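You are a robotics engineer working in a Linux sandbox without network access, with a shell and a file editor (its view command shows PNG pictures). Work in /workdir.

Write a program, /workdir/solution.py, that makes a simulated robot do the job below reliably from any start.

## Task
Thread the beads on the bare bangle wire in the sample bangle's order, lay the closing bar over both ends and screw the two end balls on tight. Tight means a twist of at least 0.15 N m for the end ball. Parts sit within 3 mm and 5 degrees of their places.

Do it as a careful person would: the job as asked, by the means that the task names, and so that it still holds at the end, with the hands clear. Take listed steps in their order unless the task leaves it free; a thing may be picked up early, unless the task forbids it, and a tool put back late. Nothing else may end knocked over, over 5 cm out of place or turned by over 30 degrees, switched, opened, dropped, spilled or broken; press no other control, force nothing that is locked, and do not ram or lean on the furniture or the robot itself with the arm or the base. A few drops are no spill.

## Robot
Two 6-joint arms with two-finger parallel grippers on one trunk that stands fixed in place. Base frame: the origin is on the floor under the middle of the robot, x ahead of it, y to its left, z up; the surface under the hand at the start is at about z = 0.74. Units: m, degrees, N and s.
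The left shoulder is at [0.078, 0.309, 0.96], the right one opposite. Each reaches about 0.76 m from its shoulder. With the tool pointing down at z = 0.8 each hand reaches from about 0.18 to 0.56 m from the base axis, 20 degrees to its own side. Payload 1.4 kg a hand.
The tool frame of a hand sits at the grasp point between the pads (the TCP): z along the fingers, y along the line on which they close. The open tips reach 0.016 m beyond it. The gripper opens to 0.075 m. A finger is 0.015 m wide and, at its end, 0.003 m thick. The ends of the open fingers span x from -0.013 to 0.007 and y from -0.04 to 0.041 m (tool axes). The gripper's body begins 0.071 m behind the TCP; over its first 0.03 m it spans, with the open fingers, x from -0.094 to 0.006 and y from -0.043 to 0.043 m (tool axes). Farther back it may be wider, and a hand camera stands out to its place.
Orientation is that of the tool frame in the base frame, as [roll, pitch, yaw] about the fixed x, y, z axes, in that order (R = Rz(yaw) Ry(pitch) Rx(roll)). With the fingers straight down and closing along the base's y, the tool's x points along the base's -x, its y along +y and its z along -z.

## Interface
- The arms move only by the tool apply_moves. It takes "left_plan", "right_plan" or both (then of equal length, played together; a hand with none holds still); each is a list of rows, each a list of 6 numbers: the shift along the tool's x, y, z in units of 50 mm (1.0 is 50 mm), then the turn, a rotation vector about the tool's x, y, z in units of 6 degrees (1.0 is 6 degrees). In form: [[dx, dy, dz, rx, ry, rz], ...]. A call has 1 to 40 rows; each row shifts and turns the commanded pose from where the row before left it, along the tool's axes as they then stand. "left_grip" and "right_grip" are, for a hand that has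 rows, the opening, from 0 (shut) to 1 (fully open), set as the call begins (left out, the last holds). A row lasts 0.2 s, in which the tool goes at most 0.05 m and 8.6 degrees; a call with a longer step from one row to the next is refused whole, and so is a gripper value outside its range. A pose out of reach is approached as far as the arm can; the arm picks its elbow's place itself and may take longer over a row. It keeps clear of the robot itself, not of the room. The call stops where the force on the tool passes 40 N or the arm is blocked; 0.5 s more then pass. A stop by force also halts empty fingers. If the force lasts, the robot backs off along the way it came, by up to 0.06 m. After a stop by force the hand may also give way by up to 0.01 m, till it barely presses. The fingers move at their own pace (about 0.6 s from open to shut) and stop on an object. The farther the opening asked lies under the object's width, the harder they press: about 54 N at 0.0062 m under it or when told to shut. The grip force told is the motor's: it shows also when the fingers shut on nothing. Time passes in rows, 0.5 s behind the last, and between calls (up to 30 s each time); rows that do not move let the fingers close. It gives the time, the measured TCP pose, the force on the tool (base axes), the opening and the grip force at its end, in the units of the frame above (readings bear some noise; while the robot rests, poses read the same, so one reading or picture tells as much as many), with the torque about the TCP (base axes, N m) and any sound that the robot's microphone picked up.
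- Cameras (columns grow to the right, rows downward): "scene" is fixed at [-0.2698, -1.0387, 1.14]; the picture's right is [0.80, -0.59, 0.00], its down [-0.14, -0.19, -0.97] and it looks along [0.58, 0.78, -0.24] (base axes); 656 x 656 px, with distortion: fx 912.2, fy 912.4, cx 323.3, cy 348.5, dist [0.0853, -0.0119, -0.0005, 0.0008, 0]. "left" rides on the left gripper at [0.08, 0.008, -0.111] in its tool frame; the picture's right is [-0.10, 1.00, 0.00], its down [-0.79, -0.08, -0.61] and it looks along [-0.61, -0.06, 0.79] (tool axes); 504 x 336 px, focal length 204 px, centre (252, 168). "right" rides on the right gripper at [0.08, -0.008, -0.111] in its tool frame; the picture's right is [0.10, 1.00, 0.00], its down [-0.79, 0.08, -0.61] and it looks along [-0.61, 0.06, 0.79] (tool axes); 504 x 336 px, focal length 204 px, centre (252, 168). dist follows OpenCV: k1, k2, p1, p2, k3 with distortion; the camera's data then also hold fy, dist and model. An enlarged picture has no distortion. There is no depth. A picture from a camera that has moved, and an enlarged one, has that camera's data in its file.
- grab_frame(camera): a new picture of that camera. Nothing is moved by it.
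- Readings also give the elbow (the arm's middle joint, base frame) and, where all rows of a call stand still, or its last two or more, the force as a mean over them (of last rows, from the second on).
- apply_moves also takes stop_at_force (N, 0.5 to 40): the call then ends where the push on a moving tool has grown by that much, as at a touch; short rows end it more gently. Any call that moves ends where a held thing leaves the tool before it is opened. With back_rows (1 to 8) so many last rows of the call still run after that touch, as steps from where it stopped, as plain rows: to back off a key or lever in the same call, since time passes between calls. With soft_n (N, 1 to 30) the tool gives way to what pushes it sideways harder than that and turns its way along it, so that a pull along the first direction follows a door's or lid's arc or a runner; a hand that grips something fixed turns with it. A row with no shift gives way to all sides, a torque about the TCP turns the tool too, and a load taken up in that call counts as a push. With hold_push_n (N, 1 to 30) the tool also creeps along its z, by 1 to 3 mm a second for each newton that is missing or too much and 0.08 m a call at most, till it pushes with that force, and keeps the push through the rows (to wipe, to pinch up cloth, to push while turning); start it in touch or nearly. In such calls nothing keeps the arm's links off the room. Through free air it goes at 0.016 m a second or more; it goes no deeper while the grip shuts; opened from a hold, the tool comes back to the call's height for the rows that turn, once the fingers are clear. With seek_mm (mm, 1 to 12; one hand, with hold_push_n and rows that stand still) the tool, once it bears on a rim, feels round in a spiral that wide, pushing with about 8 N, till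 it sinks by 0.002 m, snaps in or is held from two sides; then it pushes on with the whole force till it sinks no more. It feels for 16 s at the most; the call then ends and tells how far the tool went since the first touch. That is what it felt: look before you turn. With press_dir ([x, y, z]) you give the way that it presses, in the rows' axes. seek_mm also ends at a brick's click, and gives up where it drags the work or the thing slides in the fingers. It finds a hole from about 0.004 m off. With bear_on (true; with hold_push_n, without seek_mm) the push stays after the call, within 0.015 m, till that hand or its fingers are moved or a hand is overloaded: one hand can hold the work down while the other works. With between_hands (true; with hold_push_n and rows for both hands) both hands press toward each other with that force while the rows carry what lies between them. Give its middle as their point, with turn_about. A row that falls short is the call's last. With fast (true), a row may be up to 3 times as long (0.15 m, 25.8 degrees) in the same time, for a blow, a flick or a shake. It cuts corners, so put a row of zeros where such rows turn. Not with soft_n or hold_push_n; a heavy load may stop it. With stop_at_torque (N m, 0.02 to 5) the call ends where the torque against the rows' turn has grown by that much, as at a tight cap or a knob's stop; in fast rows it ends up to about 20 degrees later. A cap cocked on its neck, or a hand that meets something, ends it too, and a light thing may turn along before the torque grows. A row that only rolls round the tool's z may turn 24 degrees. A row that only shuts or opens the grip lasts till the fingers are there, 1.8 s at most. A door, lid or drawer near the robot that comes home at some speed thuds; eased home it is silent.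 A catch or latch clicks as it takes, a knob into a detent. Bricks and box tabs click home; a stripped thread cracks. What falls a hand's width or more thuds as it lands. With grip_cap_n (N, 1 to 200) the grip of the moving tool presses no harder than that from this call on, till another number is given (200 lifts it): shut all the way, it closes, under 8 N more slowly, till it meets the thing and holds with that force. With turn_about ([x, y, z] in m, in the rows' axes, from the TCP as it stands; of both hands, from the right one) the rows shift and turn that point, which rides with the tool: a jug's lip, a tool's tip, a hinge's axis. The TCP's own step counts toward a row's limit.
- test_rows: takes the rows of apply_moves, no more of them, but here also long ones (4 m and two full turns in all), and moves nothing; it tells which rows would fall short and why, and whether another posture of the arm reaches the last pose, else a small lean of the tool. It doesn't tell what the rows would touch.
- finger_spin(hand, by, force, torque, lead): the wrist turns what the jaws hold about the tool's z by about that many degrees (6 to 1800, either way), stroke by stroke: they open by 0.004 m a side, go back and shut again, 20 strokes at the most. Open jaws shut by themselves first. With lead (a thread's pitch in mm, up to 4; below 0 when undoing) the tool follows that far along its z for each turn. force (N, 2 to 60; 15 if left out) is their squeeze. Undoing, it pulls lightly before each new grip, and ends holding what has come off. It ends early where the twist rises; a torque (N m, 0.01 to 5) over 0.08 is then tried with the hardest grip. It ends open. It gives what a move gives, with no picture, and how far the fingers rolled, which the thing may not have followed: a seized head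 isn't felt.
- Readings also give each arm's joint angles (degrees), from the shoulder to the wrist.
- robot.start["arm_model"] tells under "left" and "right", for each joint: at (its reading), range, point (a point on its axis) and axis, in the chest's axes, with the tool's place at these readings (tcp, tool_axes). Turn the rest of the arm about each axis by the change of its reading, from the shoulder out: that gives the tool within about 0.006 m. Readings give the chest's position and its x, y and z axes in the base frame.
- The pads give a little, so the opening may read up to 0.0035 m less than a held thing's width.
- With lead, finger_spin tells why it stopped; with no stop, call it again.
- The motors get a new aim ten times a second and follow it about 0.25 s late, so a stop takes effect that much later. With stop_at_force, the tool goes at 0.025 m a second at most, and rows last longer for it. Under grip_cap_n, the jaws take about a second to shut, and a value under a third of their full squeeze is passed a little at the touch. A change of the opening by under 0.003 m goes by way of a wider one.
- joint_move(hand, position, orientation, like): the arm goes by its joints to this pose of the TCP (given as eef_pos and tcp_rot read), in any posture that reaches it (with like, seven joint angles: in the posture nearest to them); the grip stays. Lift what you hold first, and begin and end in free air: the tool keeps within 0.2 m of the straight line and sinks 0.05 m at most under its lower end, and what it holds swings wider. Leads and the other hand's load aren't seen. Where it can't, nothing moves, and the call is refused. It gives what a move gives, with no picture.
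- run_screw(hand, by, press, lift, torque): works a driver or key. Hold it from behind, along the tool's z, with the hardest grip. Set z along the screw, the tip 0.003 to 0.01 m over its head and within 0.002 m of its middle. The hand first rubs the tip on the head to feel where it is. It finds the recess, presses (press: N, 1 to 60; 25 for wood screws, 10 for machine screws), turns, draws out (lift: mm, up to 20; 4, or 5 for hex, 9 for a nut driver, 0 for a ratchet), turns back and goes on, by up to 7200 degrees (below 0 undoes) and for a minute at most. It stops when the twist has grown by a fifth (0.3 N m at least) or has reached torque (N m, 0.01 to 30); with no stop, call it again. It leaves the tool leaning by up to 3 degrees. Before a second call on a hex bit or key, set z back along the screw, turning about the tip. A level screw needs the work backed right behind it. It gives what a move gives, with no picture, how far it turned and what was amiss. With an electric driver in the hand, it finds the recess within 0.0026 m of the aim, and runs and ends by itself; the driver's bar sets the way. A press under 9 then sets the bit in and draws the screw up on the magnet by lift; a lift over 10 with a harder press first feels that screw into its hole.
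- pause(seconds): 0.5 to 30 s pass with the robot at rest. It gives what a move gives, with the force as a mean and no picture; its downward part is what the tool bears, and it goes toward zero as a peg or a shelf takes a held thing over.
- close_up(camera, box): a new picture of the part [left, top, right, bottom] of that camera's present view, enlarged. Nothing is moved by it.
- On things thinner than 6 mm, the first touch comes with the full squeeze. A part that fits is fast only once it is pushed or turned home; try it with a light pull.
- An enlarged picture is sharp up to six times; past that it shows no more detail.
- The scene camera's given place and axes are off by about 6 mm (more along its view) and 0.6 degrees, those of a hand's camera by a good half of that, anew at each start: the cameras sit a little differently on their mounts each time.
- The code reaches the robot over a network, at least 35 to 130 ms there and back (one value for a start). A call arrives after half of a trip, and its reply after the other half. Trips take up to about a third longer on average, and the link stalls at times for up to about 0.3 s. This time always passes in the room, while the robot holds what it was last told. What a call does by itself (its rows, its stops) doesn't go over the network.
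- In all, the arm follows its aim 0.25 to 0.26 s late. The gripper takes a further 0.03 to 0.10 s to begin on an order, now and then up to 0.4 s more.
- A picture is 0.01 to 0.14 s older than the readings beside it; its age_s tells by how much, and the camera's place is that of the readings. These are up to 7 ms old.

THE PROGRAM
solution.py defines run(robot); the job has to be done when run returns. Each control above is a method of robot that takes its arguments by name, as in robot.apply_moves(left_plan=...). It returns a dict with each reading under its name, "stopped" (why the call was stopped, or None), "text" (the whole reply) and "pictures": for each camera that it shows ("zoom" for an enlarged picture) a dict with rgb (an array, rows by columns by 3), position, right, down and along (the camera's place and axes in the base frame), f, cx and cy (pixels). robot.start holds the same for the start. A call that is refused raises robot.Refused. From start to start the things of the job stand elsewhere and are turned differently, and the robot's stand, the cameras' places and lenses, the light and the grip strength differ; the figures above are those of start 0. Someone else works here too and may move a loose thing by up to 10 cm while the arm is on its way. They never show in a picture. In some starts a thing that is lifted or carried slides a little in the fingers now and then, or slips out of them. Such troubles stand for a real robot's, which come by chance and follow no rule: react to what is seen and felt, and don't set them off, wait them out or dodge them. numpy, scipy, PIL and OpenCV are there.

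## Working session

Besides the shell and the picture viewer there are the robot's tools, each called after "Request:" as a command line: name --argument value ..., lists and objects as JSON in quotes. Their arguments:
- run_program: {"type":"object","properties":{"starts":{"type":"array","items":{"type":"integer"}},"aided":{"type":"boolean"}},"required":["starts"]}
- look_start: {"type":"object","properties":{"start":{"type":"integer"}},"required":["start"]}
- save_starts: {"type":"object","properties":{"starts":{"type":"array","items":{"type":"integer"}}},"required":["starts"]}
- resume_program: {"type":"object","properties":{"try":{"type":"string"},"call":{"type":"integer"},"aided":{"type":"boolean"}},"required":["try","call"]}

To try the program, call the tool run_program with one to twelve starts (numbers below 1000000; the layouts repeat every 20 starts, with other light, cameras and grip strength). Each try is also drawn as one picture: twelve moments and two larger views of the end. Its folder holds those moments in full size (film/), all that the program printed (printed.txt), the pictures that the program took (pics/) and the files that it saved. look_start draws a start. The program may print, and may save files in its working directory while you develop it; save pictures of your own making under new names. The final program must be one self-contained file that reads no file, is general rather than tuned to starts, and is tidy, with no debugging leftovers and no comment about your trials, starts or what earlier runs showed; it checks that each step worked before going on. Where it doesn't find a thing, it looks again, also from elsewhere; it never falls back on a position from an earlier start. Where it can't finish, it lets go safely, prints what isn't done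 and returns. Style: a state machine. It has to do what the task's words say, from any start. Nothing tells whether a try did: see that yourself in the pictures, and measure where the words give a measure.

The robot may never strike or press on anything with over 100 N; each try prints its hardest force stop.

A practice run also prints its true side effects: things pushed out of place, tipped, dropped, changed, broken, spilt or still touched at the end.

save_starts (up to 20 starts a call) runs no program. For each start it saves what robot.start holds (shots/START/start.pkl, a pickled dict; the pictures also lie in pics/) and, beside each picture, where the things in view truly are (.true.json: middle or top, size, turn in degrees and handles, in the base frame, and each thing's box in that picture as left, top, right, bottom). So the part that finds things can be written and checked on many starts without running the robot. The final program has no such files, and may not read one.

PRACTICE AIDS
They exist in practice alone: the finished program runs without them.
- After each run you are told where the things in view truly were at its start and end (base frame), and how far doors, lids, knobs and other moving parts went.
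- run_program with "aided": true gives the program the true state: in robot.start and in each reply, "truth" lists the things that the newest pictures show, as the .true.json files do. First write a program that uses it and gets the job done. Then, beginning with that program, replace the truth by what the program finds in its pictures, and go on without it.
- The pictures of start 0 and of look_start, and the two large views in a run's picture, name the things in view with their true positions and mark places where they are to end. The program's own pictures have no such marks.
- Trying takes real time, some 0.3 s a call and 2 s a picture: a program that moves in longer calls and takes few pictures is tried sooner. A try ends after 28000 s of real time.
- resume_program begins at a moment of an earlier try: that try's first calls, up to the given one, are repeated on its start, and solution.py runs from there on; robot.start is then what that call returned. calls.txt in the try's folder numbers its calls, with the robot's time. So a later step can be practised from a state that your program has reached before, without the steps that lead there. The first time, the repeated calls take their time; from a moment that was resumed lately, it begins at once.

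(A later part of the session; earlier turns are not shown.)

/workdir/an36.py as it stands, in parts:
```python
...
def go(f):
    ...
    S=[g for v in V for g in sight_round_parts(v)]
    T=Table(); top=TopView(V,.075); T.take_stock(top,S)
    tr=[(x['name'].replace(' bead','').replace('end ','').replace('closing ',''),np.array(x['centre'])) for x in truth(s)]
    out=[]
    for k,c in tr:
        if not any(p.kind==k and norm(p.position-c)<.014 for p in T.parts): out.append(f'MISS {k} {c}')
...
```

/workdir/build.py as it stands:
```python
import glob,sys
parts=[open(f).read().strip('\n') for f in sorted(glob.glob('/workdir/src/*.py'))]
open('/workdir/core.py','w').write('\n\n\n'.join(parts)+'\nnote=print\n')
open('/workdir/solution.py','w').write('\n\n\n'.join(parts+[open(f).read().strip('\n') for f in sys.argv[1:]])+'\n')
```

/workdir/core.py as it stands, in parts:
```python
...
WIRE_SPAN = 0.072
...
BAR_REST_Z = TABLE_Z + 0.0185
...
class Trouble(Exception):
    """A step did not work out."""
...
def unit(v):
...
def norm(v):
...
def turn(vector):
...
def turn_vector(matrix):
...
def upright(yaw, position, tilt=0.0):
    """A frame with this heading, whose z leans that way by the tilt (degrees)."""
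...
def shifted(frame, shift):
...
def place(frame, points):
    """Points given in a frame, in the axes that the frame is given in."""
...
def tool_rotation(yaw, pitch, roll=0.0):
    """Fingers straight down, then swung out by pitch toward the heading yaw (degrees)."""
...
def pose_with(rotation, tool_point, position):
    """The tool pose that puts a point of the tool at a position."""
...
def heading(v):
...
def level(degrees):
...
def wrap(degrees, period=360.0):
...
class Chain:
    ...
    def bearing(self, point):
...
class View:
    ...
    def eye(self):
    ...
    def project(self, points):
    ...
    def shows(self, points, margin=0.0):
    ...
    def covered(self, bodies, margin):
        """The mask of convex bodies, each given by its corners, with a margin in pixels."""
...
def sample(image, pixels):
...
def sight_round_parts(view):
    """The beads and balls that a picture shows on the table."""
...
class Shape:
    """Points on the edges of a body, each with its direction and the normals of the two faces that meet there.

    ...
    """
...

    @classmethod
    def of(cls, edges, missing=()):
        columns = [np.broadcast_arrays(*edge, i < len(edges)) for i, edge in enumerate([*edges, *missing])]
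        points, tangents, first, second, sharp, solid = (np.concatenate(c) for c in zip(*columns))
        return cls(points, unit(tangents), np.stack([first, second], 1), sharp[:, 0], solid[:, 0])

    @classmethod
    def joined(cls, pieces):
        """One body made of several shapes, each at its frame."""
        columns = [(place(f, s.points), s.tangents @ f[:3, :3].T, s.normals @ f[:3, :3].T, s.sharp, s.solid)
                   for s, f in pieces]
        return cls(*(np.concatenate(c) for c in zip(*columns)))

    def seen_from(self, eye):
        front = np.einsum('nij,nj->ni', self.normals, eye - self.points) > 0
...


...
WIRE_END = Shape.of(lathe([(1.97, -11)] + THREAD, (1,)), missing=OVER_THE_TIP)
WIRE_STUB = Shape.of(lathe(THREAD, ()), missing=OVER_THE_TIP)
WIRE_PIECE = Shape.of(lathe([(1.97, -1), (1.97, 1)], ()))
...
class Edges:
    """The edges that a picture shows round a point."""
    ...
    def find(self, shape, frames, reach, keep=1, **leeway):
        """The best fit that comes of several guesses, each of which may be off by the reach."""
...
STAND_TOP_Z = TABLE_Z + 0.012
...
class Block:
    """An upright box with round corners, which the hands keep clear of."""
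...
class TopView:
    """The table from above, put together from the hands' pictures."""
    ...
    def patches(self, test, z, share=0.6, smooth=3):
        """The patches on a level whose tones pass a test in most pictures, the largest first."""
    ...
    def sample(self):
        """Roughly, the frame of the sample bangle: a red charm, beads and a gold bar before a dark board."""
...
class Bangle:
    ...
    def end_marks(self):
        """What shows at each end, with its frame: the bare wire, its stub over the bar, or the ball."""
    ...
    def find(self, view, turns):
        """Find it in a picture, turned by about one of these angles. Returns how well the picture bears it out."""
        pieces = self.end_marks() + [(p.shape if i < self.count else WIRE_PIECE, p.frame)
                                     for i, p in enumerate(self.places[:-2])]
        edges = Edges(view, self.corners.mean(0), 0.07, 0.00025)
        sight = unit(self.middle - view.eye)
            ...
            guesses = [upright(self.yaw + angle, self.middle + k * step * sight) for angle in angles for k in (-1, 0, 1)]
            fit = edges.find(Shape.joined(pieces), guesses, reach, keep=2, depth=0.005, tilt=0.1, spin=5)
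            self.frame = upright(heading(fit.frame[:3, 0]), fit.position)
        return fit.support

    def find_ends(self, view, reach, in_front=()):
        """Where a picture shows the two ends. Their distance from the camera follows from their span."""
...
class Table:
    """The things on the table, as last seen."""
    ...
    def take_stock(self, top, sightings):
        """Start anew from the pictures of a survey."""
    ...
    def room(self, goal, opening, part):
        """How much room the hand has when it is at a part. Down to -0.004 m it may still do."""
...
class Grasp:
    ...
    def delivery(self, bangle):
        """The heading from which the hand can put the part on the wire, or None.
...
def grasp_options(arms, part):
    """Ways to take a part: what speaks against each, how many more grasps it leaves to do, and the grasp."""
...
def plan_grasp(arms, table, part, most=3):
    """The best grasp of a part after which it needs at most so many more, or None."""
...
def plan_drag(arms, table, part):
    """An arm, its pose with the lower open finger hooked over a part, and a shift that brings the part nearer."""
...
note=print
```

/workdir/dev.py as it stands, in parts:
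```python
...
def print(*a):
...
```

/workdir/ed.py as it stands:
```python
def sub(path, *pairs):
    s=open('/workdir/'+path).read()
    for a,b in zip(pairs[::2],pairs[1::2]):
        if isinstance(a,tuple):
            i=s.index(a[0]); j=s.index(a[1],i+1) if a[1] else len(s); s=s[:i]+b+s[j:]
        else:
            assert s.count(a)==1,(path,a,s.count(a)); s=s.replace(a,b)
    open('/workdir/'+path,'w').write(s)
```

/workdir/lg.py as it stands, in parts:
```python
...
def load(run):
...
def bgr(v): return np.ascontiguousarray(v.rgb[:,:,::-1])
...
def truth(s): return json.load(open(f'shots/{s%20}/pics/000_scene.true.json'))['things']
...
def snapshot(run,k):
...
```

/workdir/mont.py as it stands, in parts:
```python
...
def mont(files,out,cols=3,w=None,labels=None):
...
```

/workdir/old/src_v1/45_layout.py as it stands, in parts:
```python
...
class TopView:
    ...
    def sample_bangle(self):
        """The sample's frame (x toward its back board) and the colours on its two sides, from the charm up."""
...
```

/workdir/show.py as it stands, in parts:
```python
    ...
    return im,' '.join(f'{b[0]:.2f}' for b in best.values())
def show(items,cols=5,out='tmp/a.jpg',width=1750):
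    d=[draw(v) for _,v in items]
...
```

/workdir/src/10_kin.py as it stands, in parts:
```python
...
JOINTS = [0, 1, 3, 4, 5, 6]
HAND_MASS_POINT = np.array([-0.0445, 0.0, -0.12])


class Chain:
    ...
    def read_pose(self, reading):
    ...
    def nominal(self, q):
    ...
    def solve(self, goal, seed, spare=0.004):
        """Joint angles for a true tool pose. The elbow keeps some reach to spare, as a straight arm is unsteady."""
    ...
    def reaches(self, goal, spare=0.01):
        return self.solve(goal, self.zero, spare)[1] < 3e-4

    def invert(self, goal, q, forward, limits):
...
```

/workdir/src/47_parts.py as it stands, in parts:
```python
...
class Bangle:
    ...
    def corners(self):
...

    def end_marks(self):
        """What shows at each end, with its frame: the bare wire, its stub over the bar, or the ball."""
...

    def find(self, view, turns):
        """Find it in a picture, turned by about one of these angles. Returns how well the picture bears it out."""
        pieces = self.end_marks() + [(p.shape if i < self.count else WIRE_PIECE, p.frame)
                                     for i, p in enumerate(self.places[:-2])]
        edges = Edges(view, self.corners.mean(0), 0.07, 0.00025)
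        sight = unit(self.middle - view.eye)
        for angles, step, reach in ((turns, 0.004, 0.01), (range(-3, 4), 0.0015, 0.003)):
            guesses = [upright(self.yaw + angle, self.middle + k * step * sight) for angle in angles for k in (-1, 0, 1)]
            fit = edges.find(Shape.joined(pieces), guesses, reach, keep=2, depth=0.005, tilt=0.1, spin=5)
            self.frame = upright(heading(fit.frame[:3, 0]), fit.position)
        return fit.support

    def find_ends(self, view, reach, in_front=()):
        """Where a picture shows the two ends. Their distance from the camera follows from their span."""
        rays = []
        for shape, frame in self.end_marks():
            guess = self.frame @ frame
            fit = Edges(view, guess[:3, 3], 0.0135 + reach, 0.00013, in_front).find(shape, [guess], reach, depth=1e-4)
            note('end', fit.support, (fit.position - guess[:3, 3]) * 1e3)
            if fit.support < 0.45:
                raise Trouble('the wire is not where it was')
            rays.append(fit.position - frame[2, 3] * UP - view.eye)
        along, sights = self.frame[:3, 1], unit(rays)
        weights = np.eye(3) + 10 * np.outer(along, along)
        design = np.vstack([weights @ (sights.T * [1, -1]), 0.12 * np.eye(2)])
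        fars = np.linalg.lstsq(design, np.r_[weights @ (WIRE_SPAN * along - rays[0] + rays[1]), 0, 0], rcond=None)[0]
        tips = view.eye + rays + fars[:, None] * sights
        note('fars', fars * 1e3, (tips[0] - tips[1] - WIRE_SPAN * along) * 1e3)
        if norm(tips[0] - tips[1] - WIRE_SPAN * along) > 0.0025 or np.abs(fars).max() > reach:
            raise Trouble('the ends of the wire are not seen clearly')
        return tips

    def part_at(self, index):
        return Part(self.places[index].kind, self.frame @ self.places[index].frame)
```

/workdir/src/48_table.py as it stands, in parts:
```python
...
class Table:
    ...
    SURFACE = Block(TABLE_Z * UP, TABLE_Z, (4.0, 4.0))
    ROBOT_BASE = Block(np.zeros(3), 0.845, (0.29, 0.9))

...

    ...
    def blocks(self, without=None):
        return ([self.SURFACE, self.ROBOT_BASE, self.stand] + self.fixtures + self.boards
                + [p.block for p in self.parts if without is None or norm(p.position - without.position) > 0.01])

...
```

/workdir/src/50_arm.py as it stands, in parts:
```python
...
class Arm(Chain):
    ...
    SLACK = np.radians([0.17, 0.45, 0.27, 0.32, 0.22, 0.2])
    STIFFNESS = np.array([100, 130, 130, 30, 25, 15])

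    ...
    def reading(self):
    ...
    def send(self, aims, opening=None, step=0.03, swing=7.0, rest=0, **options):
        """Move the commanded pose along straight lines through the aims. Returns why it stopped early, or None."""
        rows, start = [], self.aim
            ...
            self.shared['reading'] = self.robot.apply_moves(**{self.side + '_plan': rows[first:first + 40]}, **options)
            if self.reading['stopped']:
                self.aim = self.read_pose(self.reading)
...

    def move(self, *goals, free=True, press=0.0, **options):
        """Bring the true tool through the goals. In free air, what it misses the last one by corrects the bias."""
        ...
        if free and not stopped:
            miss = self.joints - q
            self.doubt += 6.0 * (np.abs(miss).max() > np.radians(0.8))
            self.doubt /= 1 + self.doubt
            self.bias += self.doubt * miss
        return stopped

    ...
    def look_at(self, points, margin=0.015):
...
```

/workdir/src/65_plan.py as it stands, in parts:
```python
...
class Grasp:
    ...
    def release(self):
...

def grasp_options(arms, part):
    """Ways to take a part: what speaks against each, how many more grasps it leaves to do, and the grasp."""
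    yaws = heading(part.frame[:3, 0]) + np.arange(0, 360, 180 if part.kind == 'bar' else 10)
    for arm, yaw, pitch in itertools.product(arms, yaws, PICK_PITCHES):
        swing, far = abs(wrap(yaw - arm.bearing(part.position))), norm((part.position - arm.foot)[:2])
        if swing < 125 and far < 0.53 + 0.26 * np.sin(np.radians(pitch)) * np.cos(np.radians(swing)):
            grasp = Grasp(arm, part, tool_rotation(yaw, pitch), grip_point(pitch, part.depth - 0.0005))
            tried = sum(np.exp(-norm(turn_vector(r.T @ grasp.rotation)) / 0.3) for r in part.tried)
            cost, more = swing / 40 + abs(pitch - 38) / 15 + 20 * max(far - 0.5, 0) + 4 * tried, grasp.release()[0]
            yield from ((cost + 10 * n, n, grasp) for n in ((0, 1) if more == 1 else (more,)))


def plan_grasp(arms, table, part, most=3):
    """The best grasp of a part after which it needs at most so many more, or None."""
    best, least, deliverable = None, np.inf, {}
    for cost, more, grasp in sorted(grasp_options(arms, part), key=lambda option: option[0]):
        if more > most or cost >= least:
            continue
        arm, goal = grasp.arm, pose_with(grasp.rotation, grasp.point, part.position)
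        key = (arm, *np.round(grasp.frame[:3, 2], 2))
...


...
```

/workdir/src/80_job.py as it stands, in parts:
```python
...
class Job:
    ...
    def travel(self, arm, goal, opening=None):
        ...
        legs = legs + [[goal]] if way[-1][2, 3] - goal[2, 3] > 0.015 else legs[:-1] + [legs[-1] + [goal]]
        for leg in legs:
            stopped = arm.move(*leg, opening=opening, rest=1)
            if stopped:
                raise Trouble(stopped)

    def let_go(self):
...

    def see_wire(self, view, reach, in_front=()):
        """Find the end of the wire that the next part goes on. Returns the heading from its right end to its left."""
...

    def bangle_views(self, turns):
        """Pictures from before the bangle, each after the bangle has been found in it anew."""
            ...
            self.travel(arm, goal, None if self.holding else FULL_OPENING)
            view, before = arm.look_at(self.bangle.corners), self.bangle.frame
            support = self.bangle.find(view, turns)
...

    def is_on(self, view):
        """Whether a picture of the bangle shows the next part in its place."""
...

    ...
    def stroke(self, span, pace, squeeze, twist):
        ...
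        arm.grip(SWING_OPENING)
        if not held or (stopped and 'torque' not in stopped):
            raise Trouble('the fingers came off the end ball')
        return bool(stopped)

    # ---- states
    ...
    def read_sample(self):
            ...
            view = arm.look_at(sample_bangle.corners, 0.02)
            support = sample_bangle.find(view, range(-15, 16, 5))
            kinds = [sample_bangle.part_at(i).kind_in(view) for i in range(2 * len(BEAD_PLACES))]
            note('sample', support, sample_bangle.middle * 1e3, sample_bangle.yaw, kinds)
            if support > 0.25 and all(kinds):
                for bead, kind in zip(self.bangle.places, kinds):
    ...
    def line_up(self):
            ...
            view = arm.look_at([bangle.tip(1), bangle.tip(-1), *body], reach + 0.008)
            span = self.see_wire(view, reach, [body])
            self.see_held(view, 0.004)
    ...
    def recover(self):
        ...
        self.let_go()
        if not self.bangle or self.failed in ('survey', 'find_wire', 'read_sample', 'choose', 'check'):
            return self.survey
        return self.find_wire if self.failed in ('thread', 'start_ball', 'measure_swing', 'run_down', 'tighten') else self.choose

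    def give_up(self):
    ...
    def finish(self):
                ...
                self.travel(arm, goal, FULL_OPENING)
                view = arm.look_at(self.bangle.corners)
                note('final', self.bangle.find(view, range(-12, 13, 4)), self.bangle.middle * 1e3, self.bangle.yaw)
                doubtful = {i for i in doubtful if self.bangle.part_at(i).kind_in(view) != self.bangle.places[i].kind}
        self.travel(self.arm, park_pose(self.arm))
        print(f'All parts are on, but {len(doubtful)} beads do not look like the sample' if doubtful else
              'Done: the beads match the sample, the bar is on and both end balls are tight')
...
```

```bash
cd /workdir && cp -r src old/src_024 && python3 - <<'E'
from ed import sub
sub('src/35_shape.py',
('    @classmethod\n    def joined','    def seen_from'),
'''    @classmethod
    def joined(cls, pieces, frame, view):
        """What a picture shows of a body made of several shapes, each at its place. Each hides those after it."""
        columns, hidden = [], view.covered([], 1)
        for shape, own in pieces:
            points, rotation = place(frame @ own, shape.points), own[:3, :3].T
            shown = view.shows(points, 3) & (sample(hidden, view.project(points)) == 0)
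            hidden |= view.covered([points[shape.solid]], 1)
            columns.append([column[shown] for column in (place(own, shape.points), shape.tangents @ rotation,
                                                         shape.normals @ rotation, shape.sharp, shape.solid)])
        return cls(*(np.concatenate(c) for c in zip(*columns)))

''')
sub('src/47_parts.py',
('        pieces = self.end_marks() + [','        edges = Edges(view, self.corners'),
'''        pieces = [(p.shape if i < self.count else WIRE_PIECE, p.frame) for i, p in enumerate(self.places[:-2])
                  if p.is_bead or self.has_bar]
        pieces = self.end_marks() + pieces[::-1]
''',
"            fit = edges.find(Shape.joined(pieces), guesses, reach, keep=2, depth=0.005, tilt=0.1, spin=5)\n",
"            fit = edges.find(Shape.joined(pieces, self.frame, view), guesses, reach, keep=2, depth=0.005, tilt=0.1, spin=5)\n")
E
python3 build.py && cat > an39.py <<'E'
from lg import *
import core,re
run='024_start103'; V=load(run); T=open(f'runs/{run}/trace.txt').read().split('\n')
sn=None; ims=[]
for l in T:
    if '>>' in l: sn=int(l.split()[6])
    if ' wire 0' in l or ' final' in l:
        i=int(l[1:l.index(']')]); job=snapshot(run,sn); b=job.bangle; t=time.time()
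        s=b.find(V[i],range(-12,13,4)); o=[i,b.count,round(s,2),b.middle*1e3,round(b.yaw,1),round(time.time()-t,1)]
        b.frame=upright(b.yaw,b.middle+[0,0.022,0]); o+=['off',round(b.find(V[i],range(-12,13,4)),2)]
        print(*o)
print()
last=None
for l in T:
    if '>>' in l: sn=int(l.split()[6])
    if '] end ' in l:
        i=int(l[1:l.index(']')])
        if i==last or i<150: continue
        last=i; job=snapshot(run,sn); b=job.bangle
        s=b.find(V[i],range(-4,5,4)); print(i,b.count,round(s,2),b.middle*1e3,round(b.yaw,1))
        try: b.find_ends(V[i],0.002)
        except Trouble as e: print('  ',e)
E
python3 an39.py
```

```text
28 0 0.77 [ 494.23   57.13  867.11] 0.2 0.6 off 0.18
37 0 0.79 [ 494.57   57.54  867.13] 0.3 1.0 off 0.17
45 1 0.49 [ 496.15   52.85  864.33] 1.1 0.6 off 0.24
53 2 0.63 [ 495.30   58.68  867.25] 0.5 0.7 off 0.17
65 3 0.49 [ 494.82   52.76  865.92] -0.0 0.8 off 0.13
76 4 0.62 [ 494.48   57.46  867.42] 0.4 1.0 off 0.18
84 5 0.5 [ 494.24   52.93  867.04] -0.6 0.9 off 0.15
92 6 0.6 [ 495.24   58.30  867.39] 0.6 1.3 off 0.16
100 7 0.64 [ 495.48   58.65  867.22] 0.6 0.9 off 0.15
111 8 0.61 [ 495.34   58.21  866.89] 0.3 1.6 off 0.18
124 9 0.64 [ 495.69   58.73  867.12] 0.3 1.0 off 0.16
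132 10 0.65 [ 495.12   57.53  866.82] 0.2 0.9 off 0.14
140 11 0.5 [ 494.66   53.27  866.13] -0.2 0.9 off 0.13
148 12 0.51 [ 494.79   56.92  866.82] 0.3 0.9 off 0.17
157 13 0.5 [ 494.09   54.83  866.53] -0.6 0.9 off 0.14
161 13 0.52 [ 494.47   54.74  866.76] -0.6 1.7 off 0.12
164 13 0.51 [ 494.43   54.90  866.38] -0.7 0.9 off 0.15
174 13 0.5 [ 494.08   54.38  866.64] -0.4 0.8 off 0.13
177 13 0.52 [ 494.23   55.09  866.15] -0.6 0.8 off 0.13
201 13 0.64 [ 495.52   57.35  866.74] -0.5 1.1 off 0.17
232 14 0.6 [ 494.08   57.65  867.54] -1.0 0.8 off 0.2
233 15 0.61 [ 493.22   56.92  866.92] -1.3 0.7 off 0.19

155 13 0.49 [ 495.18   50.55  865.65] 1.0
end 0.40816326530612246 [-0.04 -0.52 -0.86]
   the wire is not where it was
156 13 0.54 [ 494.41   52.04  865.76] 0.9
end 0.3979591836734694 [ 0.21 -0.18 -0.07]
   the wire is not where it was
159 13 0.54 [ 495.59   50.37  866.80] 0.4
end 0.5714285714285714 [ 0.22 -0.15  0.03]
end 0.6022727272727273 [-0.57 -0.12 -0.79]
fars [ 0.16  0.23] [ 0.72  0.01  0.88]
160 13 0.53 [ 495.86   50.24  865.56] 0.6
end 0.35714285714285715 [ 0.23 -0.21 -0.10]
   the wire is not where it was
163 13 0.48 [ 496.06   50.91  864.74] 1.1
end 0.4489795918367347 [ 0.06 -0.42 -0.54]
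   the wire is not where it was
166 13 0.53 [ 495.89   49.80  866.73] 0.5
end 0.4489795918367347 [ 0.30 -0.08  0.24]
   the wire is not where it was
173 13 0.5 [ 495.87   50.21  865.33] 0.9
end 0.4387755102040816 [ 0.07 -0.51 -0.71]
   the wire is not where it was
176 13 0.48 [ 495.77   49.87  865.74] 0.6
end 0.4897959183673469 [ 0.29 -0.26 -0.06]
end 0.3409090909090909 [-0.37 -0.77 -0.88]
   the wire is not where it was
179 13 0.49 [ 495.13   51.17  865.65] 0.9
end 0.35714285714285715 [-0.15 -0.45 -0.87]
   the wire is not where it was
180 13 0.57 [ 495.39   51.13  866.30] 0.9
end 0.5918367346938775 [ 0.16 -0.09  0.02]
end 0.6022727272727273 [-0.40 -0.11 -0.63]
fars [ 0.03  0.10] [ 0.51  0.01  0.68]
208 14 0.65 [ 495.05   59.95  865.62] -0.3
end 0.87 [-0.20  0.23 -0.48]
end 0.8686868686868687 [ 0.18 -0.11  0.55]
fars [-0.71 -0.72] [-0.41  0.00 -1.01]
209 14 0.58 [ 495.03   60.85  864.84] -0.1
end 0.62 [-0.21  0.20 -0.59]
end 0.9595959595959596 [ 0.17 -0.07  0.59]
fars [-0.56 -0.60] [-0.39  0.00 -1.17]
```

```bash
cd /workdir && python3 - <<'E'
from ed import sub
sub('src/47_parts.py',
('    def end_marks','    def part_at'),
'''    def find(self, view, turns):
        """Find it in a picture, turned by about one of these angles. Returns whether the picture bears that out."""
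        bare = WIRE_STUB if self.has_bar else WIRE_END
        pieces = [(p.shape if i < self.count else WIRE_PIECE, p.frame) for i, p in enumerate(self.places)
                  if p.is_bead or i < self.count]
        pieces += [(bare, upright(0, ball.position * [1, 1, 0])) for ball in self.places[self.count:][-2:]]
        edges = Edges(view, self.corners.mean(0), 0.07, 0.00025)
        frame, sight = self.frame, unit(self.middle - view.eye)
        for angles, step, reach in ((turns, 0.004, 0.01), (range(-3, 4), 0.0015, 0.003)):
            guesses = [upright(heading(frame[:3, 0]) + angle, frame[:3, 3] + k * step * sight)
                       for angle in angles for k in (-1, 0, 1)]
            fit = edges.find(Shape.joined(pieces, frame, view), guesses, reach, keep=2, depth=0.005, tilt=0.1, spin=5)
            frame = upright(heading(fit.frame[:3, 0]), fit.position)
        note('wire', fit.support, frame[:3, 3] * 1e3, heading(frame[:3, 0]))
        if fit.support > 0.33:
            self.frame = frame
        return self.frame is frame

    def find_end(self, view, reach, in_front):
        """Find the end that the next part goes on exactly. Returns the heading from the right end to the left.

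        The distance from the camera follows from the span of the two ends.
        """
        if self.has_bar:
            return self.find_stub(view, in_front)
        fits = [Edges(view, tip, 0.0135 + reach, 0.00013, in_front).find(WIRE_END, [upright(0, tip)], reach, depth=1e-4)
                for tip in (self.tip(1), self.tip(-1))]
        note('ends', *[f.support for f in fits], (fits[0].position - self.tip(1)) * 1e3, (fits[1].position - self.tip(-1)) * 1e3)
        rays = np.array([fit.position - view.eye for fit in fits])
        along, sights = self.frame[:3, 1], unit(rays)
        weights = np.eye(3) + 10 * np.outer(along, along)
        design = np.vstack([weights @ (sights.T * [1, -1]), 0.12 * np.eye(2)])
        fars = np.linalg.lstsq(design, np.r_[weights @ (WIRE_SPAN * along - rays[0] + rays[1]), 0, 0], rcond=None)[0]
        left, right = view.eye + rays + fars[:, None] * sights
        note('fars', fars * 1e3, (left - right - WIRE_SPAN * along) * 1e3)
        if (min(fit.support for fit in fits) < 0.45 or norm(left - right - WIRE_SPAN * along) > 0.0025
                or np.abs(fars).max() > reach):
            raise Trouble('the ends of the wire are not where they were')
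        self.frame = shifted(self.frame, (left + right + self.end * (left - right)) / 2 - self.tip(self.end))
        return heading(left - right)

    def find_stub(self, view, in_front):
        """Little of an end shows over the bar, so the whole bangle is found first."""
        if not self.find(view, range(-4, 5, 4)):
            raise Trouble('the bangle is not where it was')
        tip = self.tip(self.end)
        fit = Edges(view, tip, 0.012, 0.00013, in_front).find(WIRE_STUB, [upright(0, tip)], 0.0015, depth=1e-4)
        note('stub', fit.support, (fit.position - tip) * 1e3)
        if fit.support > 0.33:
            self.frame = shifted(self.frame, fit.position - tip)
        return self.yaw + 90

''')
sub('src/80_job.py',
('    def see_wire','    def bangle_views'),'',
('            view, before = arm.look_at(self.bangle.corners)','    def is_on'),
'''            view = arm.look_at(self.bangle.corners)
            if self.bangle.find(view, turns):
                yield view

''',
"            support = sample_bangle.find(view, range(-15, 16, 5))\n","            found = sample_bangle.find(view, range(-15, 16, 5))\n",
"note('sample', support, sample_bangle.middle * 1e3, sample_bangle.yaw, kinds)","note('sample', kinds)",
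"if support > 0.25 and all(kinds)","if found and all(kinds)",
"span = self.see_wire(view, reach, [body])","span = bangle.find_end(view, reach, [body])",
"""                note('final', self.bangle.find(view, range(-12, 13, 4)), self.bangle.middle * 1e3, self.bangle.yaw)
""","""                self.bangle.find(view, range(-12, 13, 4))
""",
"""        for leg in legs:
            stopped = arm.move(*leg, opening=opening, rest=1)
            if stopped:
                raise Trouble(stopped)
""","""        for leg in legs:
            arm.move(*leg, opening=opening, rest=1)
""",
"""        if not held or (stopped and 'torque' not in stopped):
            raise Trouble('the fingers came off the end ball')
        return bool(stopped)
""","""        if not held:
            raise Trouble('the fingers came off the end ball')
        return stopped
""",
"""        if not self.bangle or self.failed in ('survey', 'find_wire', 'read_sample', 'choose', 'check'):
            return self.survey
        return self.find_wire if self.failed in ('thread', 'start_ball', 'measure_swing', 'run_down', 'tighten') else self.choose
""","""        if not self.bangle or self.failed in ('survey', 'find_wire', 'read_sample', 'choose', 'check'):
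            return self.survey
        return self.choose if self.failed in ('inspect', 'inspect_bar', 'drag', 'pick', 'lift', 'set_down') else self.find_wire
""")
sub('src/50_arm.py',
"Returns why it stopped early, or None.","Returns whether a torque stopped it.",
('''            if self.reading['stopped']:''','    def move'),
'''            stopped = self.reading['stopped']
            if stopped and 'torque' in stopped:
                self.aim = self.read_pose(self.reading)
                return True
            if stopped or 'out of reach' in self.reading['text']:
                self.stay()
                raise Trouble(stopped or f'the {self.side} hand fell short of its aim')
        self.aim = start
        return False

    def stay(self):
        """Make the pose that the arm has got to its commanded one."""
        self.aim, self.doubt = self.read_pose(self.reading), 6.0
        position, orientation, angles = (self.reading[self.side + key] for key in ('_eef_pos', '_tcp_rot', '_joint angles'))
        self.shared['reading'] = self.robot.joint_move(hand=self.side, position=position, orientation=orientation, like=angles)

''',
"""            miss = self.joints - q
""","""            miss = self.joints - q
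            if np.abs(miss).max() > np.radians(8):
                self.stay()
                raise Trouble(f'the {self.side} arm is held up')
""",
"            self.bias += self.doubt * miss\n","            self.bias = np.clip(self.bias + self.doubt * miss, -self.MOST_BIAS, self.MOST_BIAS)\n",
"    STIFFNESS =","    MOST_BIAS = np.radians([0.8, 1.8, 2.6, 2.2, 1.2, 1.2])\n    STIFFNESS =")
sub('src/10_kin.py',
"""        return self.solve(goal, self.zero, spare)[1] < 3e-4
""",'''        """Whether the arm gets to a pose, with the camera clear of the robot's trunk."""
        q, miss = self.solve(goal, self.zero, spare)
        camera = place(self.nominal(q), CAMERA_POINT)
        over_trunk = camera[2] > 0.92 and norm((camera - self.foot)[:2]) > 0.115
        return miss < 3e-4 and (camera[0] > 0.205 or abs(camera[1]) > 0.48 or over_trunk)
''',
"HAND_MASS_POINT = np.array([-0.0445, 0.0, -0.12])\n","HAND_MASS_POINT = np.array([-0.0445, 0.0, -0.12])\nCAMERA_POINT = np.array([0.087, 0.0, -0.12])\n")
sub('src/48_table.py',"ROBOT_BASE = Block(np.zeros(3), 0.845, (0.29, 0.9))","TRUNK = Block(np.zeros(3), 0.875, (0.33, 0.9))","self.ROBOT_BASE","self.TRUNK")
E
grep -h "stopped in row" runs/0*/trace.txt | sed 's/.*stopped in row [0-9]* ([a-z ]*)//' | cut -c1-170 | sed 's/[0-9.]\+/N/g' | sort | uniq -c; python3 build.py; cat an32.py
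```

```text
      1 : the arm was blocked (forearm on something outside); the commanded p
      8 : the arm was blocked (forearm on something outside); the commanded pose is now the measured one
      6 : the arm was blocked; the commanded pose is now the measured one
      2 : the force on the to
      1 : the force on the tool passed its limit at N N (the readings are f
      7 : the force on the tool passed its limit at N N (the readings are from after the stop) (hand on the robot's body); the
      7 : the force on the tool passed its limit at N N (the readings are from after the stop) (hand on the robot's body); the 
      8 : the force on the tool passed its limit at N N (the readings are from after the stop) (hand on the robot's body); the commanded pose is now the measured one
      1 : the force on the tool passed its limit at N N (the readings are from after the stop); the commanded pose is now the 
      8 : the force on the tool passed its limit at N N (the readings are from after the stop); the commanded pose is now the measured one
     12 : the held thing left the tool; the commanded pose is now the measured one
     27 : the torque grew by the amount asked; the commanded pose is now the measured one
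from lg import *
for s in (1,2,3,6,7,8,11,15,16,17):
    V,S=pickle.load(open(f'tmp/c14_{s}.pkl','rb')); t=time.time()
    S=[g for v in V[:28] for g in sight_round_parts(v)]
    T=Table(); T.take_stock(TopView(V[:28],.075),S); T.bangle=Bangle(upright(0,np.r_[T.stand.middle[:2],WIRE_TOP_Z]))
    from collections import Counter
    print(s,T.stand.middle,T.sample.middle,round(T.sample.yaw),len(T.boards),dict(Counter(p.kind for p in T.parts)),round(time.time()-t,1))
    arms=list(dict.fromkeys(v.chain for v in V)); out=[]
    for p in T.parts:
        if p.kind in('red','blue','orange'): continue
        T.bangle.count=12 if p.kind=='bar' else (13 if p.kind=='ball' else 0)+(p.position[1]<0)
        t=time.time(); g=plan_grasp(arms,T,p)
        out.append(f"{p.kind[:3]}:"+('NONE' if not g else f"{g.arm.side[0]}{round(np.degrees(np.arctan2(-g.frame[0,2],-g.frame[2,2])))}/{g.delivery(T.bangle)}")+(f'({time.time()-t:.0f}s)' if time.time()-t>2 else ''))
    print('   ',' '.join(out))
```

```bash
cd /workdir && grep -H "held thing left" runs/0*/trace.txt | cut -c1-80; python3 - <<'E'
from ed import sub
sub('src/50_arm.py',
('''            if stopped and 'torque' in stopped:''','        self.aim = start\n'),
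'''            if stopped:
                self.aim = self.read_pose(self.reading)
                if 'torque' in stopped:
                    return True
                raise Trouble(stopped)
            if 'out of reach' in self.reading['text']:
                self.stay()
                raise Trouble(f'the {self.side} hand fell short of its aim')
''')
E
python3 build.py; cat mkcache.py; ls tmp/*.pkl | tr '\n' ' '; timeout 500 python3 an32.py 2>&1 | grep -v "^[0-9]"
```

```text
runs/018_start5/trace.txt:[92] !! travel stopped in row 4 (right hand): the held
runs/018_start5/trace.txt:[92] ## lift: stopped in row 4 (right hand): the held 
runs/019_start0/trace.txt:[59] !! screw stopped in row 17 (right hand): the held
runs/019_start0/trace.txt:[59] stroke 17 25 0.93 [493.50 -13.49 868.89] [-11.66 
runs/019_start0/trace.txt:[60] !! screw stopped in row 17 (right hand): the held
runs/019_start0/trace.txt:[60] stroke 18 25 0.98 [493.74 -13.58 869.10] [-5.97  
runs/019_start0/trace.txt:[61] !! screw stopped in row 15 (right hand): the held
runs/019_start0/trace.txt:[61] stroke 19 25 0.96 [493.91 -12.73 868.99] [-7.94  
runs/019_start0/trace.txt:[62] !! screw stopped in row 8 (right hand): the held 
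runs/019_start0/trace.txt:[62] stroke 20 25 0.97 [494.43 -13.49 869.38] [-8.92 -
runs/019_start0/trace.txt:[63] !! screw stopped in row 16 (right hand): the held
runs/019_start0/trace.txt:[63] stroke 21 40 0.98 [494.17 -12.70 869.19] [-7.48  
from lg import *
import os
from multiprocessing import Pool
def go(run):
    f=f'tmp/sv_{run}.pkl'
    if os.path.exists(f): return
    s=int(run.split('start')[1])
    if run.startswith('014'): V=pickle.load(open(f'tmp/c14_{s}.pkl','rb'))[0][:28]
    else:
        V=handviews(run)[:28]
        d=pickle.loads(pickle.load(open(f'runs/{run}/snaps.pkl','rb'))[1][2])
        for v in V:
            vars(v.chain).update({k:x for k,x in d['arms'][v.chain.side=='right'].items()}); v.put(v.chain.true(v.joints))
    pickle.dump(V,open(f,'wb'))
if __name__=='__main__':
    runs=[os.path.basename(r) for p in sys.argv[1:] for r in glob.glob(f'runs/{p}*')]
    Pool(2).map(go,runs)
tmp/c14_1.pkl tmp/c14_11.pkl tmp/c14_15.pkl tmp/c14_16.pkl tmp/c14_17.pkl tmp/c14_2.pkl tmp/c14_3.pkl tmp/c14_6.pkl tmp/c14_7.pkl tmp/c14_8.pkl tmp/cal_1.pkl tmp/cal_11.pkl tmp/cal_14.pkl tmp/cal_15.pkl tmp/cal_17.pkl tmp/cal_4.pkl tmp/cal_6.pkl tmp/cal_7.pkl tmp/cal_8.pkl tmp/cal_9.pkl tmp/rows.pkl tmp/sv_014_start1.pkl tmp/sv_014_start11.pkl tmp/sv_014_start15.pkl tmp/sv_014_start16.pkl tmp/sv_014_start17.pkl tmp/sv_014_start2.pkl tmp/sv_014_start3.pkl tmp/sv_014_start6.pkl tmp/sv_014_start7.pkl tmp/sv_014_start8.pkl tmp/sv_018_start0.pkl tmp/sv_018_start4.pkl tmp/sv_018_start5.pkl tmp/sv_018_start9.pkl tmp/sv_019_start0.pkl tmp/sv_019_start1.pkl tmp/sv_019_start15.pkl tmp/sv_019_start6.pkl     bar:l40/-90.0 pur:r40/-20.0 pin:l40/20.0 whi:r45/-20.0 yel:l40/20.0 tea:r40/-20.0 pur:l40/20.0 pin:l40/20.0 bal:l40/20.0 whi:r30/-20.0 whi:l50/20.0 yel:r40/-20.0 tea:r40/-20.0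 bal:r35/-10.0 whi:r40/-20.0
    bar:l40/-90.0 bal:r40/-10.0 pur:l40/-20.0 tea:r40/-20.0 whi:r40/-20.0 yel:r40/-20.0 tea:r40/-20.0 bal:r40/-10.0 pin:l40/20.0 pur:l40/20.0 pin:l40/20.0 whi:l40/-20.0 yel:l40/20.0 whi:l40/-20.0 whi:r35/-20.0
    bar:l40/-90.0 yel:l40/20.0 pur:l40/20.0 pin:l40/20.0 tea:r40/-20.0 bal:l45/-20.0 pur:l40/-20.0 whi:r40/-20.0 whi:r40/-20.0 bal:r40/50.0 whi:l45/20.0 whi:r40/-20.0 tea:l40/-20.0 yel:l40/20.0 pin:l40/20.0
    bar:l53/-90.0 tea:r40/-20.0 tea:r40/-20.0 pur:l45/10.0 pin:l40/10.0 whi:l40/10.0 pur:l40/10.0 yel:r40/-20.0 pin:NONE bal:r40/0.0 bal:l40/10.0 yel:r40/-20.0 whi:r45/-20.0 whi:r40/-20.0 whi:r40/-20.0
    bar:l45/-90.0 whi:r53/20.0 whi:NONE pin:r40/-20.0 pur:l40/20.0 bal:r40/-10.0 whi:r40/-20.0 bal:l45/20.0 pin:r40/20.0 yel:r40/-20.0 yel:l40/20.0 whi:r40/-20.0 tea:r40/-20.0 tea:r40/-20.0 pur:l40/20.0
    bar:l40/-90.0 tea:r40/-20.0 pin:l40/20.0 whi:l40/20.0 pin:l40/20.0 whi:r40/-20.0 whi:r40/-20.0 pur:l40/20.0 pur:l40/20.0 yel:r40/-20.0 whi:r40/-20.0 bal:l40/-20.0 bal:r40/20.0 tea:r40/-20.0 yel:l40/-20.0
    bar:l40/-90.0 tea:l40/20.0 bal:l45/-20.0 bal:l40/20.0 tea:l30/20.0 yel:l53/20.0 pur:l40/20.0 whi:l40/20.0 yel:r40/-20.0 whi:r40/-20.0 whi:l40/-20.0 whi:r40/-20.0 pin:l40/20.0 pur:l40/20.0 pin:l35/20.0
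    bar:l45/-90.0 pin:l50/-20.0 whi:r40/-20.0 whi:r35/-20.0 pur:l40/10.0 pur:r35/-20.0 tea:r40/-20.0 yel:r40/-20.0 pin:l40/10.0 yel:l35/0.0 bal:r40/-20.0 whi:r40/-20.0 bal:r25/-20.0 tea:r40/-20.0 whi:r40/-20.0
    bar:l40/-90.0 yel:l40/20.0 bal:r40/None whi:r25/10.0(3s) pur:l40/20.0 whi:l40/20.0 whi:r40/-20.0 bal:r40/50.0 tea:r40/-20.0 whi:l40/-20.0 tea:r40/-20.0 pur:l40/20.0 pin:l40/20.0 pin:l45/20.0 yel:l40/20.0
    bar:NONE pur:r40/-20.0 pur:l40/10.0 whi:r40/-20.0 whi:l40/10.0 bal:r40/0.0 pin:l45/10.0 pin:l45/10.0 whi:r35/-20.0 tea:r40/-20.0 bal:l40/10.0 yel:r40/-20.0 whi:r40/-20.0 yel:l40/10.0 tea:r35/-20.0
```

```bash
cd /workdir && python3 mkcache.py 022 023 024 2>&1 | tail -3; cat > an40.py <<'E'
from lg import *
from multiprocessing import Pool
def go(f):
    V=pickle.load(open(f,'rb')); s=int(f.split('start')[1][:-4])
    S=[g for v in V for g in sight_round_parts(v)]
    T=Table(); T.take_stock(TopView(V,.075),S)
    arms=list(dict.fromkeys(v.chain for v in V)); out=[]
    pickle.dump((T,arms),open(f'tmp/tb_{s}.pkl','wb'))
    for p in T.parts:
        if p.kind in('red','blue','orange'): continue
        T.bangle.count=12 if p.kind=='bar' else (13 if p.kind=='ball' else 0)+(p.position[1]<0)
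        g=plan_grasp(arms,T,p)
        if not g or g.delivery(T.bangle) is None:
            d=''
            if not g:
                try: plan_drag(arms,T,p); d='drag'
                except Trouble: d='NO DRAG'
            out.append(f"{p.kind} {(p.position*1e3).round()} {'regrasp' if g else d}")
    return s,out
for r in Pool(2).map(go,sorted(glob.glob('tmp/sv_*.pkl'))): print(*r)
E
python3 an40.py 2>&1 | grep -v Warn
```

```text
multiprocessing.pool.RemoteTraceback: 
"""
Traceback (most recent call last):
  File "/workdir/an40.py", line 6, in go
    T=Table(); T.take_stock(TopView(V,.075),S)
               ~~~~~~~~~~~~^^^^^^^^^^^^^^^^^^^
  File "/workdir/core.py", line 1031, in take_stock
    self.stand, self.boards = top.stand(), top.boards()
                              ~~~~~~~~~^^
  File "/workdir/core.py", line 774, in stand
    raise Trouble('the stand is not in sight')
core.Trouble: the stand is not in sight
"""

The above exception was the direct cause of the following exception:

Traceback (most recent call last):
  File "/workdir/an40.py", line 20, in <module>
    for r in Pool(2).map(go,sorted(glob.glob('tmp/sv_*.pkl'))): print(*r)
             ~~~~~~~~~~~^^^^^^^^^^^^^^^^^^^^^^^^^^^^^^^^^^^^^^
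core.Trouble: the stand is not in sight
```

```bash
cd /workdir && python3 - <<'E'
from ed import sub
sub('an40.py',"    T=Table(); T.take_stock(TopView(V,.075),S)\n","""    T=Table(); top=TopView(V,.075)
    try: T.take_stock(top,S)
    except Trouble as e: return f,e,[(p.middle,p.size) for p in top.patches(is_stand,STAND_TOP_Z,smooth=13)]
""")
E
python3 an40.py 2>&1 | grep -v Warn | cut -c1-300
```

```text
1 []
11 []
15 []
16 ['ball [627.00 -61.00 747.00] regrasp']
17 ['bar [ 607.00  347.00  755.00] drag']
2 []
3 []
6 ['pink [ 798.00  262.00  746.00] drag']
7 ['white [ 712.00   65.00  746.00] drag']
8 []
0 ['bar [ 602.00  395.00  758.00] regrasp']
4 []
5 ['bar [ 567.00  359.00  754.00] regrasp']
9 ['bar [ 519.00  359.00  757.00] regrasp']
0 ['bar [ 602.00  393.00  757.00] regrasp']
1 []
15 []
6 ['pink [ 795.00  259.00  746.00] drag']
0 ['bar [ 601.00  392.00  756.00] regrasp']
1 []
6 ['pink [ 796.00  260.00  746.00] drag']
7 ['white [ 712.00   66.00  746.00] drag']
9 ['bar [ 519.00  360.00  758.00] regrasp']
tmp/sv_023_start7.pkl the stand is not in sight [(array([ 0.52, -0.04,  0.75]), (0.0962962955236435, 0.0512402169406414))]
100 ['bar [ 603.00  393.00  757.00] regrasp']
103 []
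111 []
114 ['ball [ 759.00  114.00  747.00] drag', 'white [ 710.00  589.00  753.00] drag']
```

```bash
cd /workdir && head -2 runs/023_start7/trace.txt; rm tmp/sv_023_start7.pkl; cat > an41.py <<'E'
from lg import *
for s in range(20):
    t=truth(s); b=[x for x in t if x['name']=='closing bar']
    if b:
        c=np.array(b[0]['centre']); d=c[:2]-[.06,.3*np.sign(c[1])]; print(s,c*1e3,b[0]['yaw'],'far',round(norm(d),3),'swing',round(wrap(b[0]['yaw']-heading(d),180)))
    else: print(s,'no bar in scene')
T,arms=pickle.load(open('tmp/tb_17.pkl','rb')); p=[p for p in T.parts if p.kind=='bar'][0]; T.bangle.count=12
print(heading(p.frame[:3,0]),T.cups)
for cost,more,g in sorted(grasp_options(arms,p),key=lambda o:o[0]):
    goal=pose_with(g.rotation,g.point,p.position); q,m=g.arm.solve(goal,g.arm.zero,.005)
    print(g.arm.side,Rotation.from_matrix(g.rotation).as_euler('ZYZ',degrees=True),more,round(T.room(goal,.032,p)*1e3,1),round(m*1e3,1),np.degrees(q).round())
E
python3 an41.py 2>&1 | grep -v Warn
```

```text
[-1] >> measure_swing call 110 snap 0 t=160 real=103 13
[-1] strokes right 105.551 -30.449
0 [ 607.00  388.00  758.00] -56.0 far 0.554 swing -65
1 [ 505.00  366.00  758.00] -109.0 far 0.45 swing 63
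2 [ 522.00  387.00  758.00] -103.0 far 0.47 swing 66
3 [ 488.00  434.00  758.00] -85.0 far 0.448 swing 78
4 [ 541.00  534.00  758.00] -94.0 far 0.535 swing 60
5 [ 568.00  362.00  758.00] -74.0 far 0.512 swing -81
6 [ 464.00  391.00  758.00] -102.0 far 0.414 swing 65
7 [ 417.00  389.00  758.00] -104.0 far 0.368 swing 62
8 [ 438.00  377.00  758.00] -105.0 far 0.386 swing 63
9 [ 521.00  356.00  758.00] -68.0 far 0.464 swing -75
10 [ 544.00  480.00  758.00] -129.0 far 0.516 swing 31
11 [ 536.00  476.00  758.00] -84.0 far 0.507 swing 76
12 [ 555.00  436.00  758.00] -88.0 far 0.513 swing 77
13 [ 510.00  328.00  758.00] -83.0 far 0.451 swing -87
14 [ 669.00  438.00  758.00] -112.0 far 0.624 swing 55
15 [ 525.00  343.00  758.00] -120.0 far 0.467 swing 55
16 [ 549.00  474.00  758.00] -96.0 far 0.519 swing 64
17 [ 605.00  350.00  758.00] -93.0 far 0.547 swing 82
18 [ 538.00  392.00  758.00] -113.0 far 0.487 swing 56
19 [ 558.00  377.00  758.00] -57.0 far 0.504 swing -66
86.10890721067217 [Block(middle=array([ 0.77, -0.62,  0.78]), top=0.85, size=(0.0456157922744751, 0), yaw=-63.43494987487793, radius=0.042932525277137756), Block(middle=array([ 0.56, -0.62,  0.78]), top=0.85, size=(0.031044647097587585, 0), yaw=-75.96355438232422, radius=0.04341387376189232), Block(middle=array([ 0.52,  0.51,  0.78]), top=0.78, size=(0.009384706616401672, 0), yaw=22.619977951049805, radius=0.046076904982328415), Block(middle=array([ 0.88,  0.49,  0.78]), top=0.85, size=(0.030000001192092896, 0), yaw=-90.0, radius=0.03299999237060547)]
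left [  86.11  140.00    0.00] 0 53.5 10.4 [   4.00   78.00   30.00   70.00  133.00   88.00]
left [  86.11  145.00    0.00] 0 57.1 10.1 [   2.00   77.00   30.00   70.00  128.00   86.00]
left [  86.11  135.00    0.00] 0 49.1 11.2 [   5.00   79.00   30.00   70.00  138.00   89.00]
left [  86.11  150.00    0.00] 0 60.3 10.2 [   1.00   77.00   30.00   70.00  123.00   85.00]
left [  86.11  130.00    0.00] 0 23.6 12.5 [   7.00   80.00   30.00   70.00  142.00   91.00]
left [  86.11  127.00    0.00] 0 7.7 13.5 [   8.00   80.00   30.00   70.00  145.00   91.00]
left [  86.11  145.00  180.00] 0 12.9 15.5 [ 10.00  83.00  30.00  68.00 127.00 -86.00]
left [  86.11  140.00    0.00] 1 53.5 10.4 [   4.00   78.00   30.00   70.00  133.00   88.00]
left [  86.11  145.00    0.00] 1 57.1 10.1 [   2.00   77.00   30.00   70.00  128.00   86.00]
left [  86.11  135.00    0.00] 1 49.1 11.2 [   5.00   79.00   30.00   70.00  138.00   89.00]
left [  86.11  150.00    0.00] 1 60.3 10.2 [   1.00   77.00   30.00   70.00  123.00   85.00]
left [  86.11  130.00    0.00] 1 23.6 12.5 [   7.00   80.00   30.00   70.00  142.00   91.00]
left [  86.11  127.00    0.00] 1 7.7 13.5 [   8.00   80.00   30.00   70.00  145.00   91.00]
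left [  86.11  145.00  180.00] 1 12.9 15.5 [ 10.00  83.00  30.00  68.00 127.00 -86.00]
```

```bash
cd /workdir && grep -l -i "empty slice" runs/0*/printed.txt; python3 - <<'E'
from ed import sub
sub('src/65_plan.py',
('def grasp_options','def plan_grasp'),
'''def grasp_options(arms, part):
    """Ways to take a part: what speaks against each, how many more grasps it leaves to do, and the grasp.

    The bar sets the hand's heading, so there the hand may lean sideways to reach farther.
    """
    step, leans = (180, (0, 4, 8)) if part.kind == 'bar' else (10, (0,))
    yaws = heading(part.frame[:3, 0]) + np.arange(0, 360, step)
    for arm, yaw, pitch, lean in itertools.product(arms, yaws, PICK_PITCHES, np.radians(leans)):
        swing, far = wrap(yaw - arm.bearing(part.position)), norm((part.position - arm.foot)[:2])
        if abs(swing) < 125 and far < 0.53 + 0.26 * (np.sin(np.radians(pitch)) * np.cos(np.radians(swing)) + lean):
            rotation = turn(-np.sign(swing) * lean * level(yaw)) @ tool_rotation(yaw, pitch)
            grasp = Grasp(arm, part, rotation, grip_point(pitch, part.depth - 0.0005 - 0.01 * lean))
            tried = sum(np.exp(-norm(turn_vector(r.T @ rotation)) / 0.3) for r in part.tried)
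            cost = abs(swing) / 40 + abs(pitch - 38) / 15 + 20 * (max(far - 0.5, 0) + lean) + 4 * tried
            more = grasp.release()[0]
            yield from ((cost + 10 * n, n, grasp) for n in ((0, 1) if more == 1 else (more,)))


''')
E
python3 build.py; python3 an41.py 2>&1 | tail -n +22 | head -12; python3 - <<'E'
import sys; sys.path.insert(0,'/workdir')
from lg import *
for s in (17,114,0,4):
    T,arms=pickle.load(open(f'/workdir/tmp/tb_{s}.pkl','rb')); p=[p for p in T.parts if p.kind=='bar'][0]; T.bangle.count=12; p.frame[2,3]=.7585
    g=plan_grasp(arms,T,p); print(s,p.depth,Rotation.from_matrix(g.rotation).as_euler('ZYZ',degrees=True),g.point*1e3,g.frame[:3,2],g.delivery(T.bangle),g.opening)
E
```

```text
runs/024_start111/printed.txt
left [  86.11  140.00    0.00] 0 53.5 10.4 [   4.00   78.00   30.00   70.00  133.00   88.00]
left [  86.11  145.00    0.00] 0 57.1 10.1 [   2.00   77.00   30.00   70.00  128.00   86.00]
left [  86.11  135.00    0.00] 0 49.1 11.2 [   5.00   79.00   30.00   70.00  138.00   89.00]
left [  86.11  150.00    0.00] 0 60.3 10.2 [   1.00   77.00   30.00   70.00  123.00   85.00]
left [  86.11  130.00    0.00] 0 23.6 12.5 [   7.00   80.00   30.00   70.00  142.00   91.00]
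left [  86.11  127.00    0.00] 0 7.7 13.5 [   8.00   80.00   30.00   70.00  145.00   91.00]
left [ 81.36 139.83  -6.21] 0 52.8 0.4 [   4.00   78.00   30.00   69.00  133.00   89.00]
left [ 80.42 144.80  -6.95] 0 56.6 0.0 [   3.00   77.00   31.00   68.00  128.00   88.00]
left [ 82.12 134.86  -5.65] 0 46.1 1.7 [   6.00   79.00   30.00   69.00  138.00   91.00]
left [ 79.22 149.76  -7.96] 0 59.8 0.0 [   1.00   76.00   31.00   68.00  122.00   86.00]
left [ 82.76 129.88  -5.22] 0 22.6 3.6 [   7.00   80.00   30.00   69.00  143.00   93.00]
left [ 77.60 154.70  -9.40] 0 62.6 0.0 [ -1.00  76.00  30.00  68.00 117.00  84.00]
17 0.007 [ 80.42 144.80  -6.95] [  2.83   0.00  11.83] [-0.57 -0.07 -0.82] None 0.032Traceback (most recent call last):
  File "<stdin>", line 4, in <module>
IndexError: list index out of range
```

```bash
cd /workdir && cat > an42.py <<'E'
from lg import *
V=pickle.load(open('tmp/sv_024_start114.pkl','rb')); top=TopView(V,.075); c=np.array([.669,.438,.758])
for p in top.patches(lambda t: (t[..., 2] < -0.55) | (t[..., 0] < -1.1), BAR_REST_Z, 0.5, 5):
    if norm(p.middle-c)<.15: print(p)
sh=[v for v in V if v.shows(c,10)]
mont([np.ascontiguousarray(bgr(v)[::-1,::-1]) for v in sh],'tmp/a.jpg',4,420)
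E
python3 an42.py
```

```text
Block(middle=array([ 0.65,  0.40,  0.76]), top=0.7585, size=(0.029999997466802597, 0.023999985307455063), yaw=-90.0, radius=0.0)
Block(middle=array([ 0.67,  0.44,  0.76]), top=0.7585, size=(0.02951609157025814, 0.01431080512702465), yaw=63.43490219116211, radius=0.0)
Block(middle=array([ 0.68,  0.46,  0.76]), top=0.7585, size=(0.020571859553456306, 0.01073311734944582), yaw=63.434608459472656, radius=0.0)
Block(middle=array([ 0.65,  0.56,  0.76]), top=0.7585, size=(0.011999964714050293, 0.009999990463256836), yaw=-90.0, radius=0.0)
```

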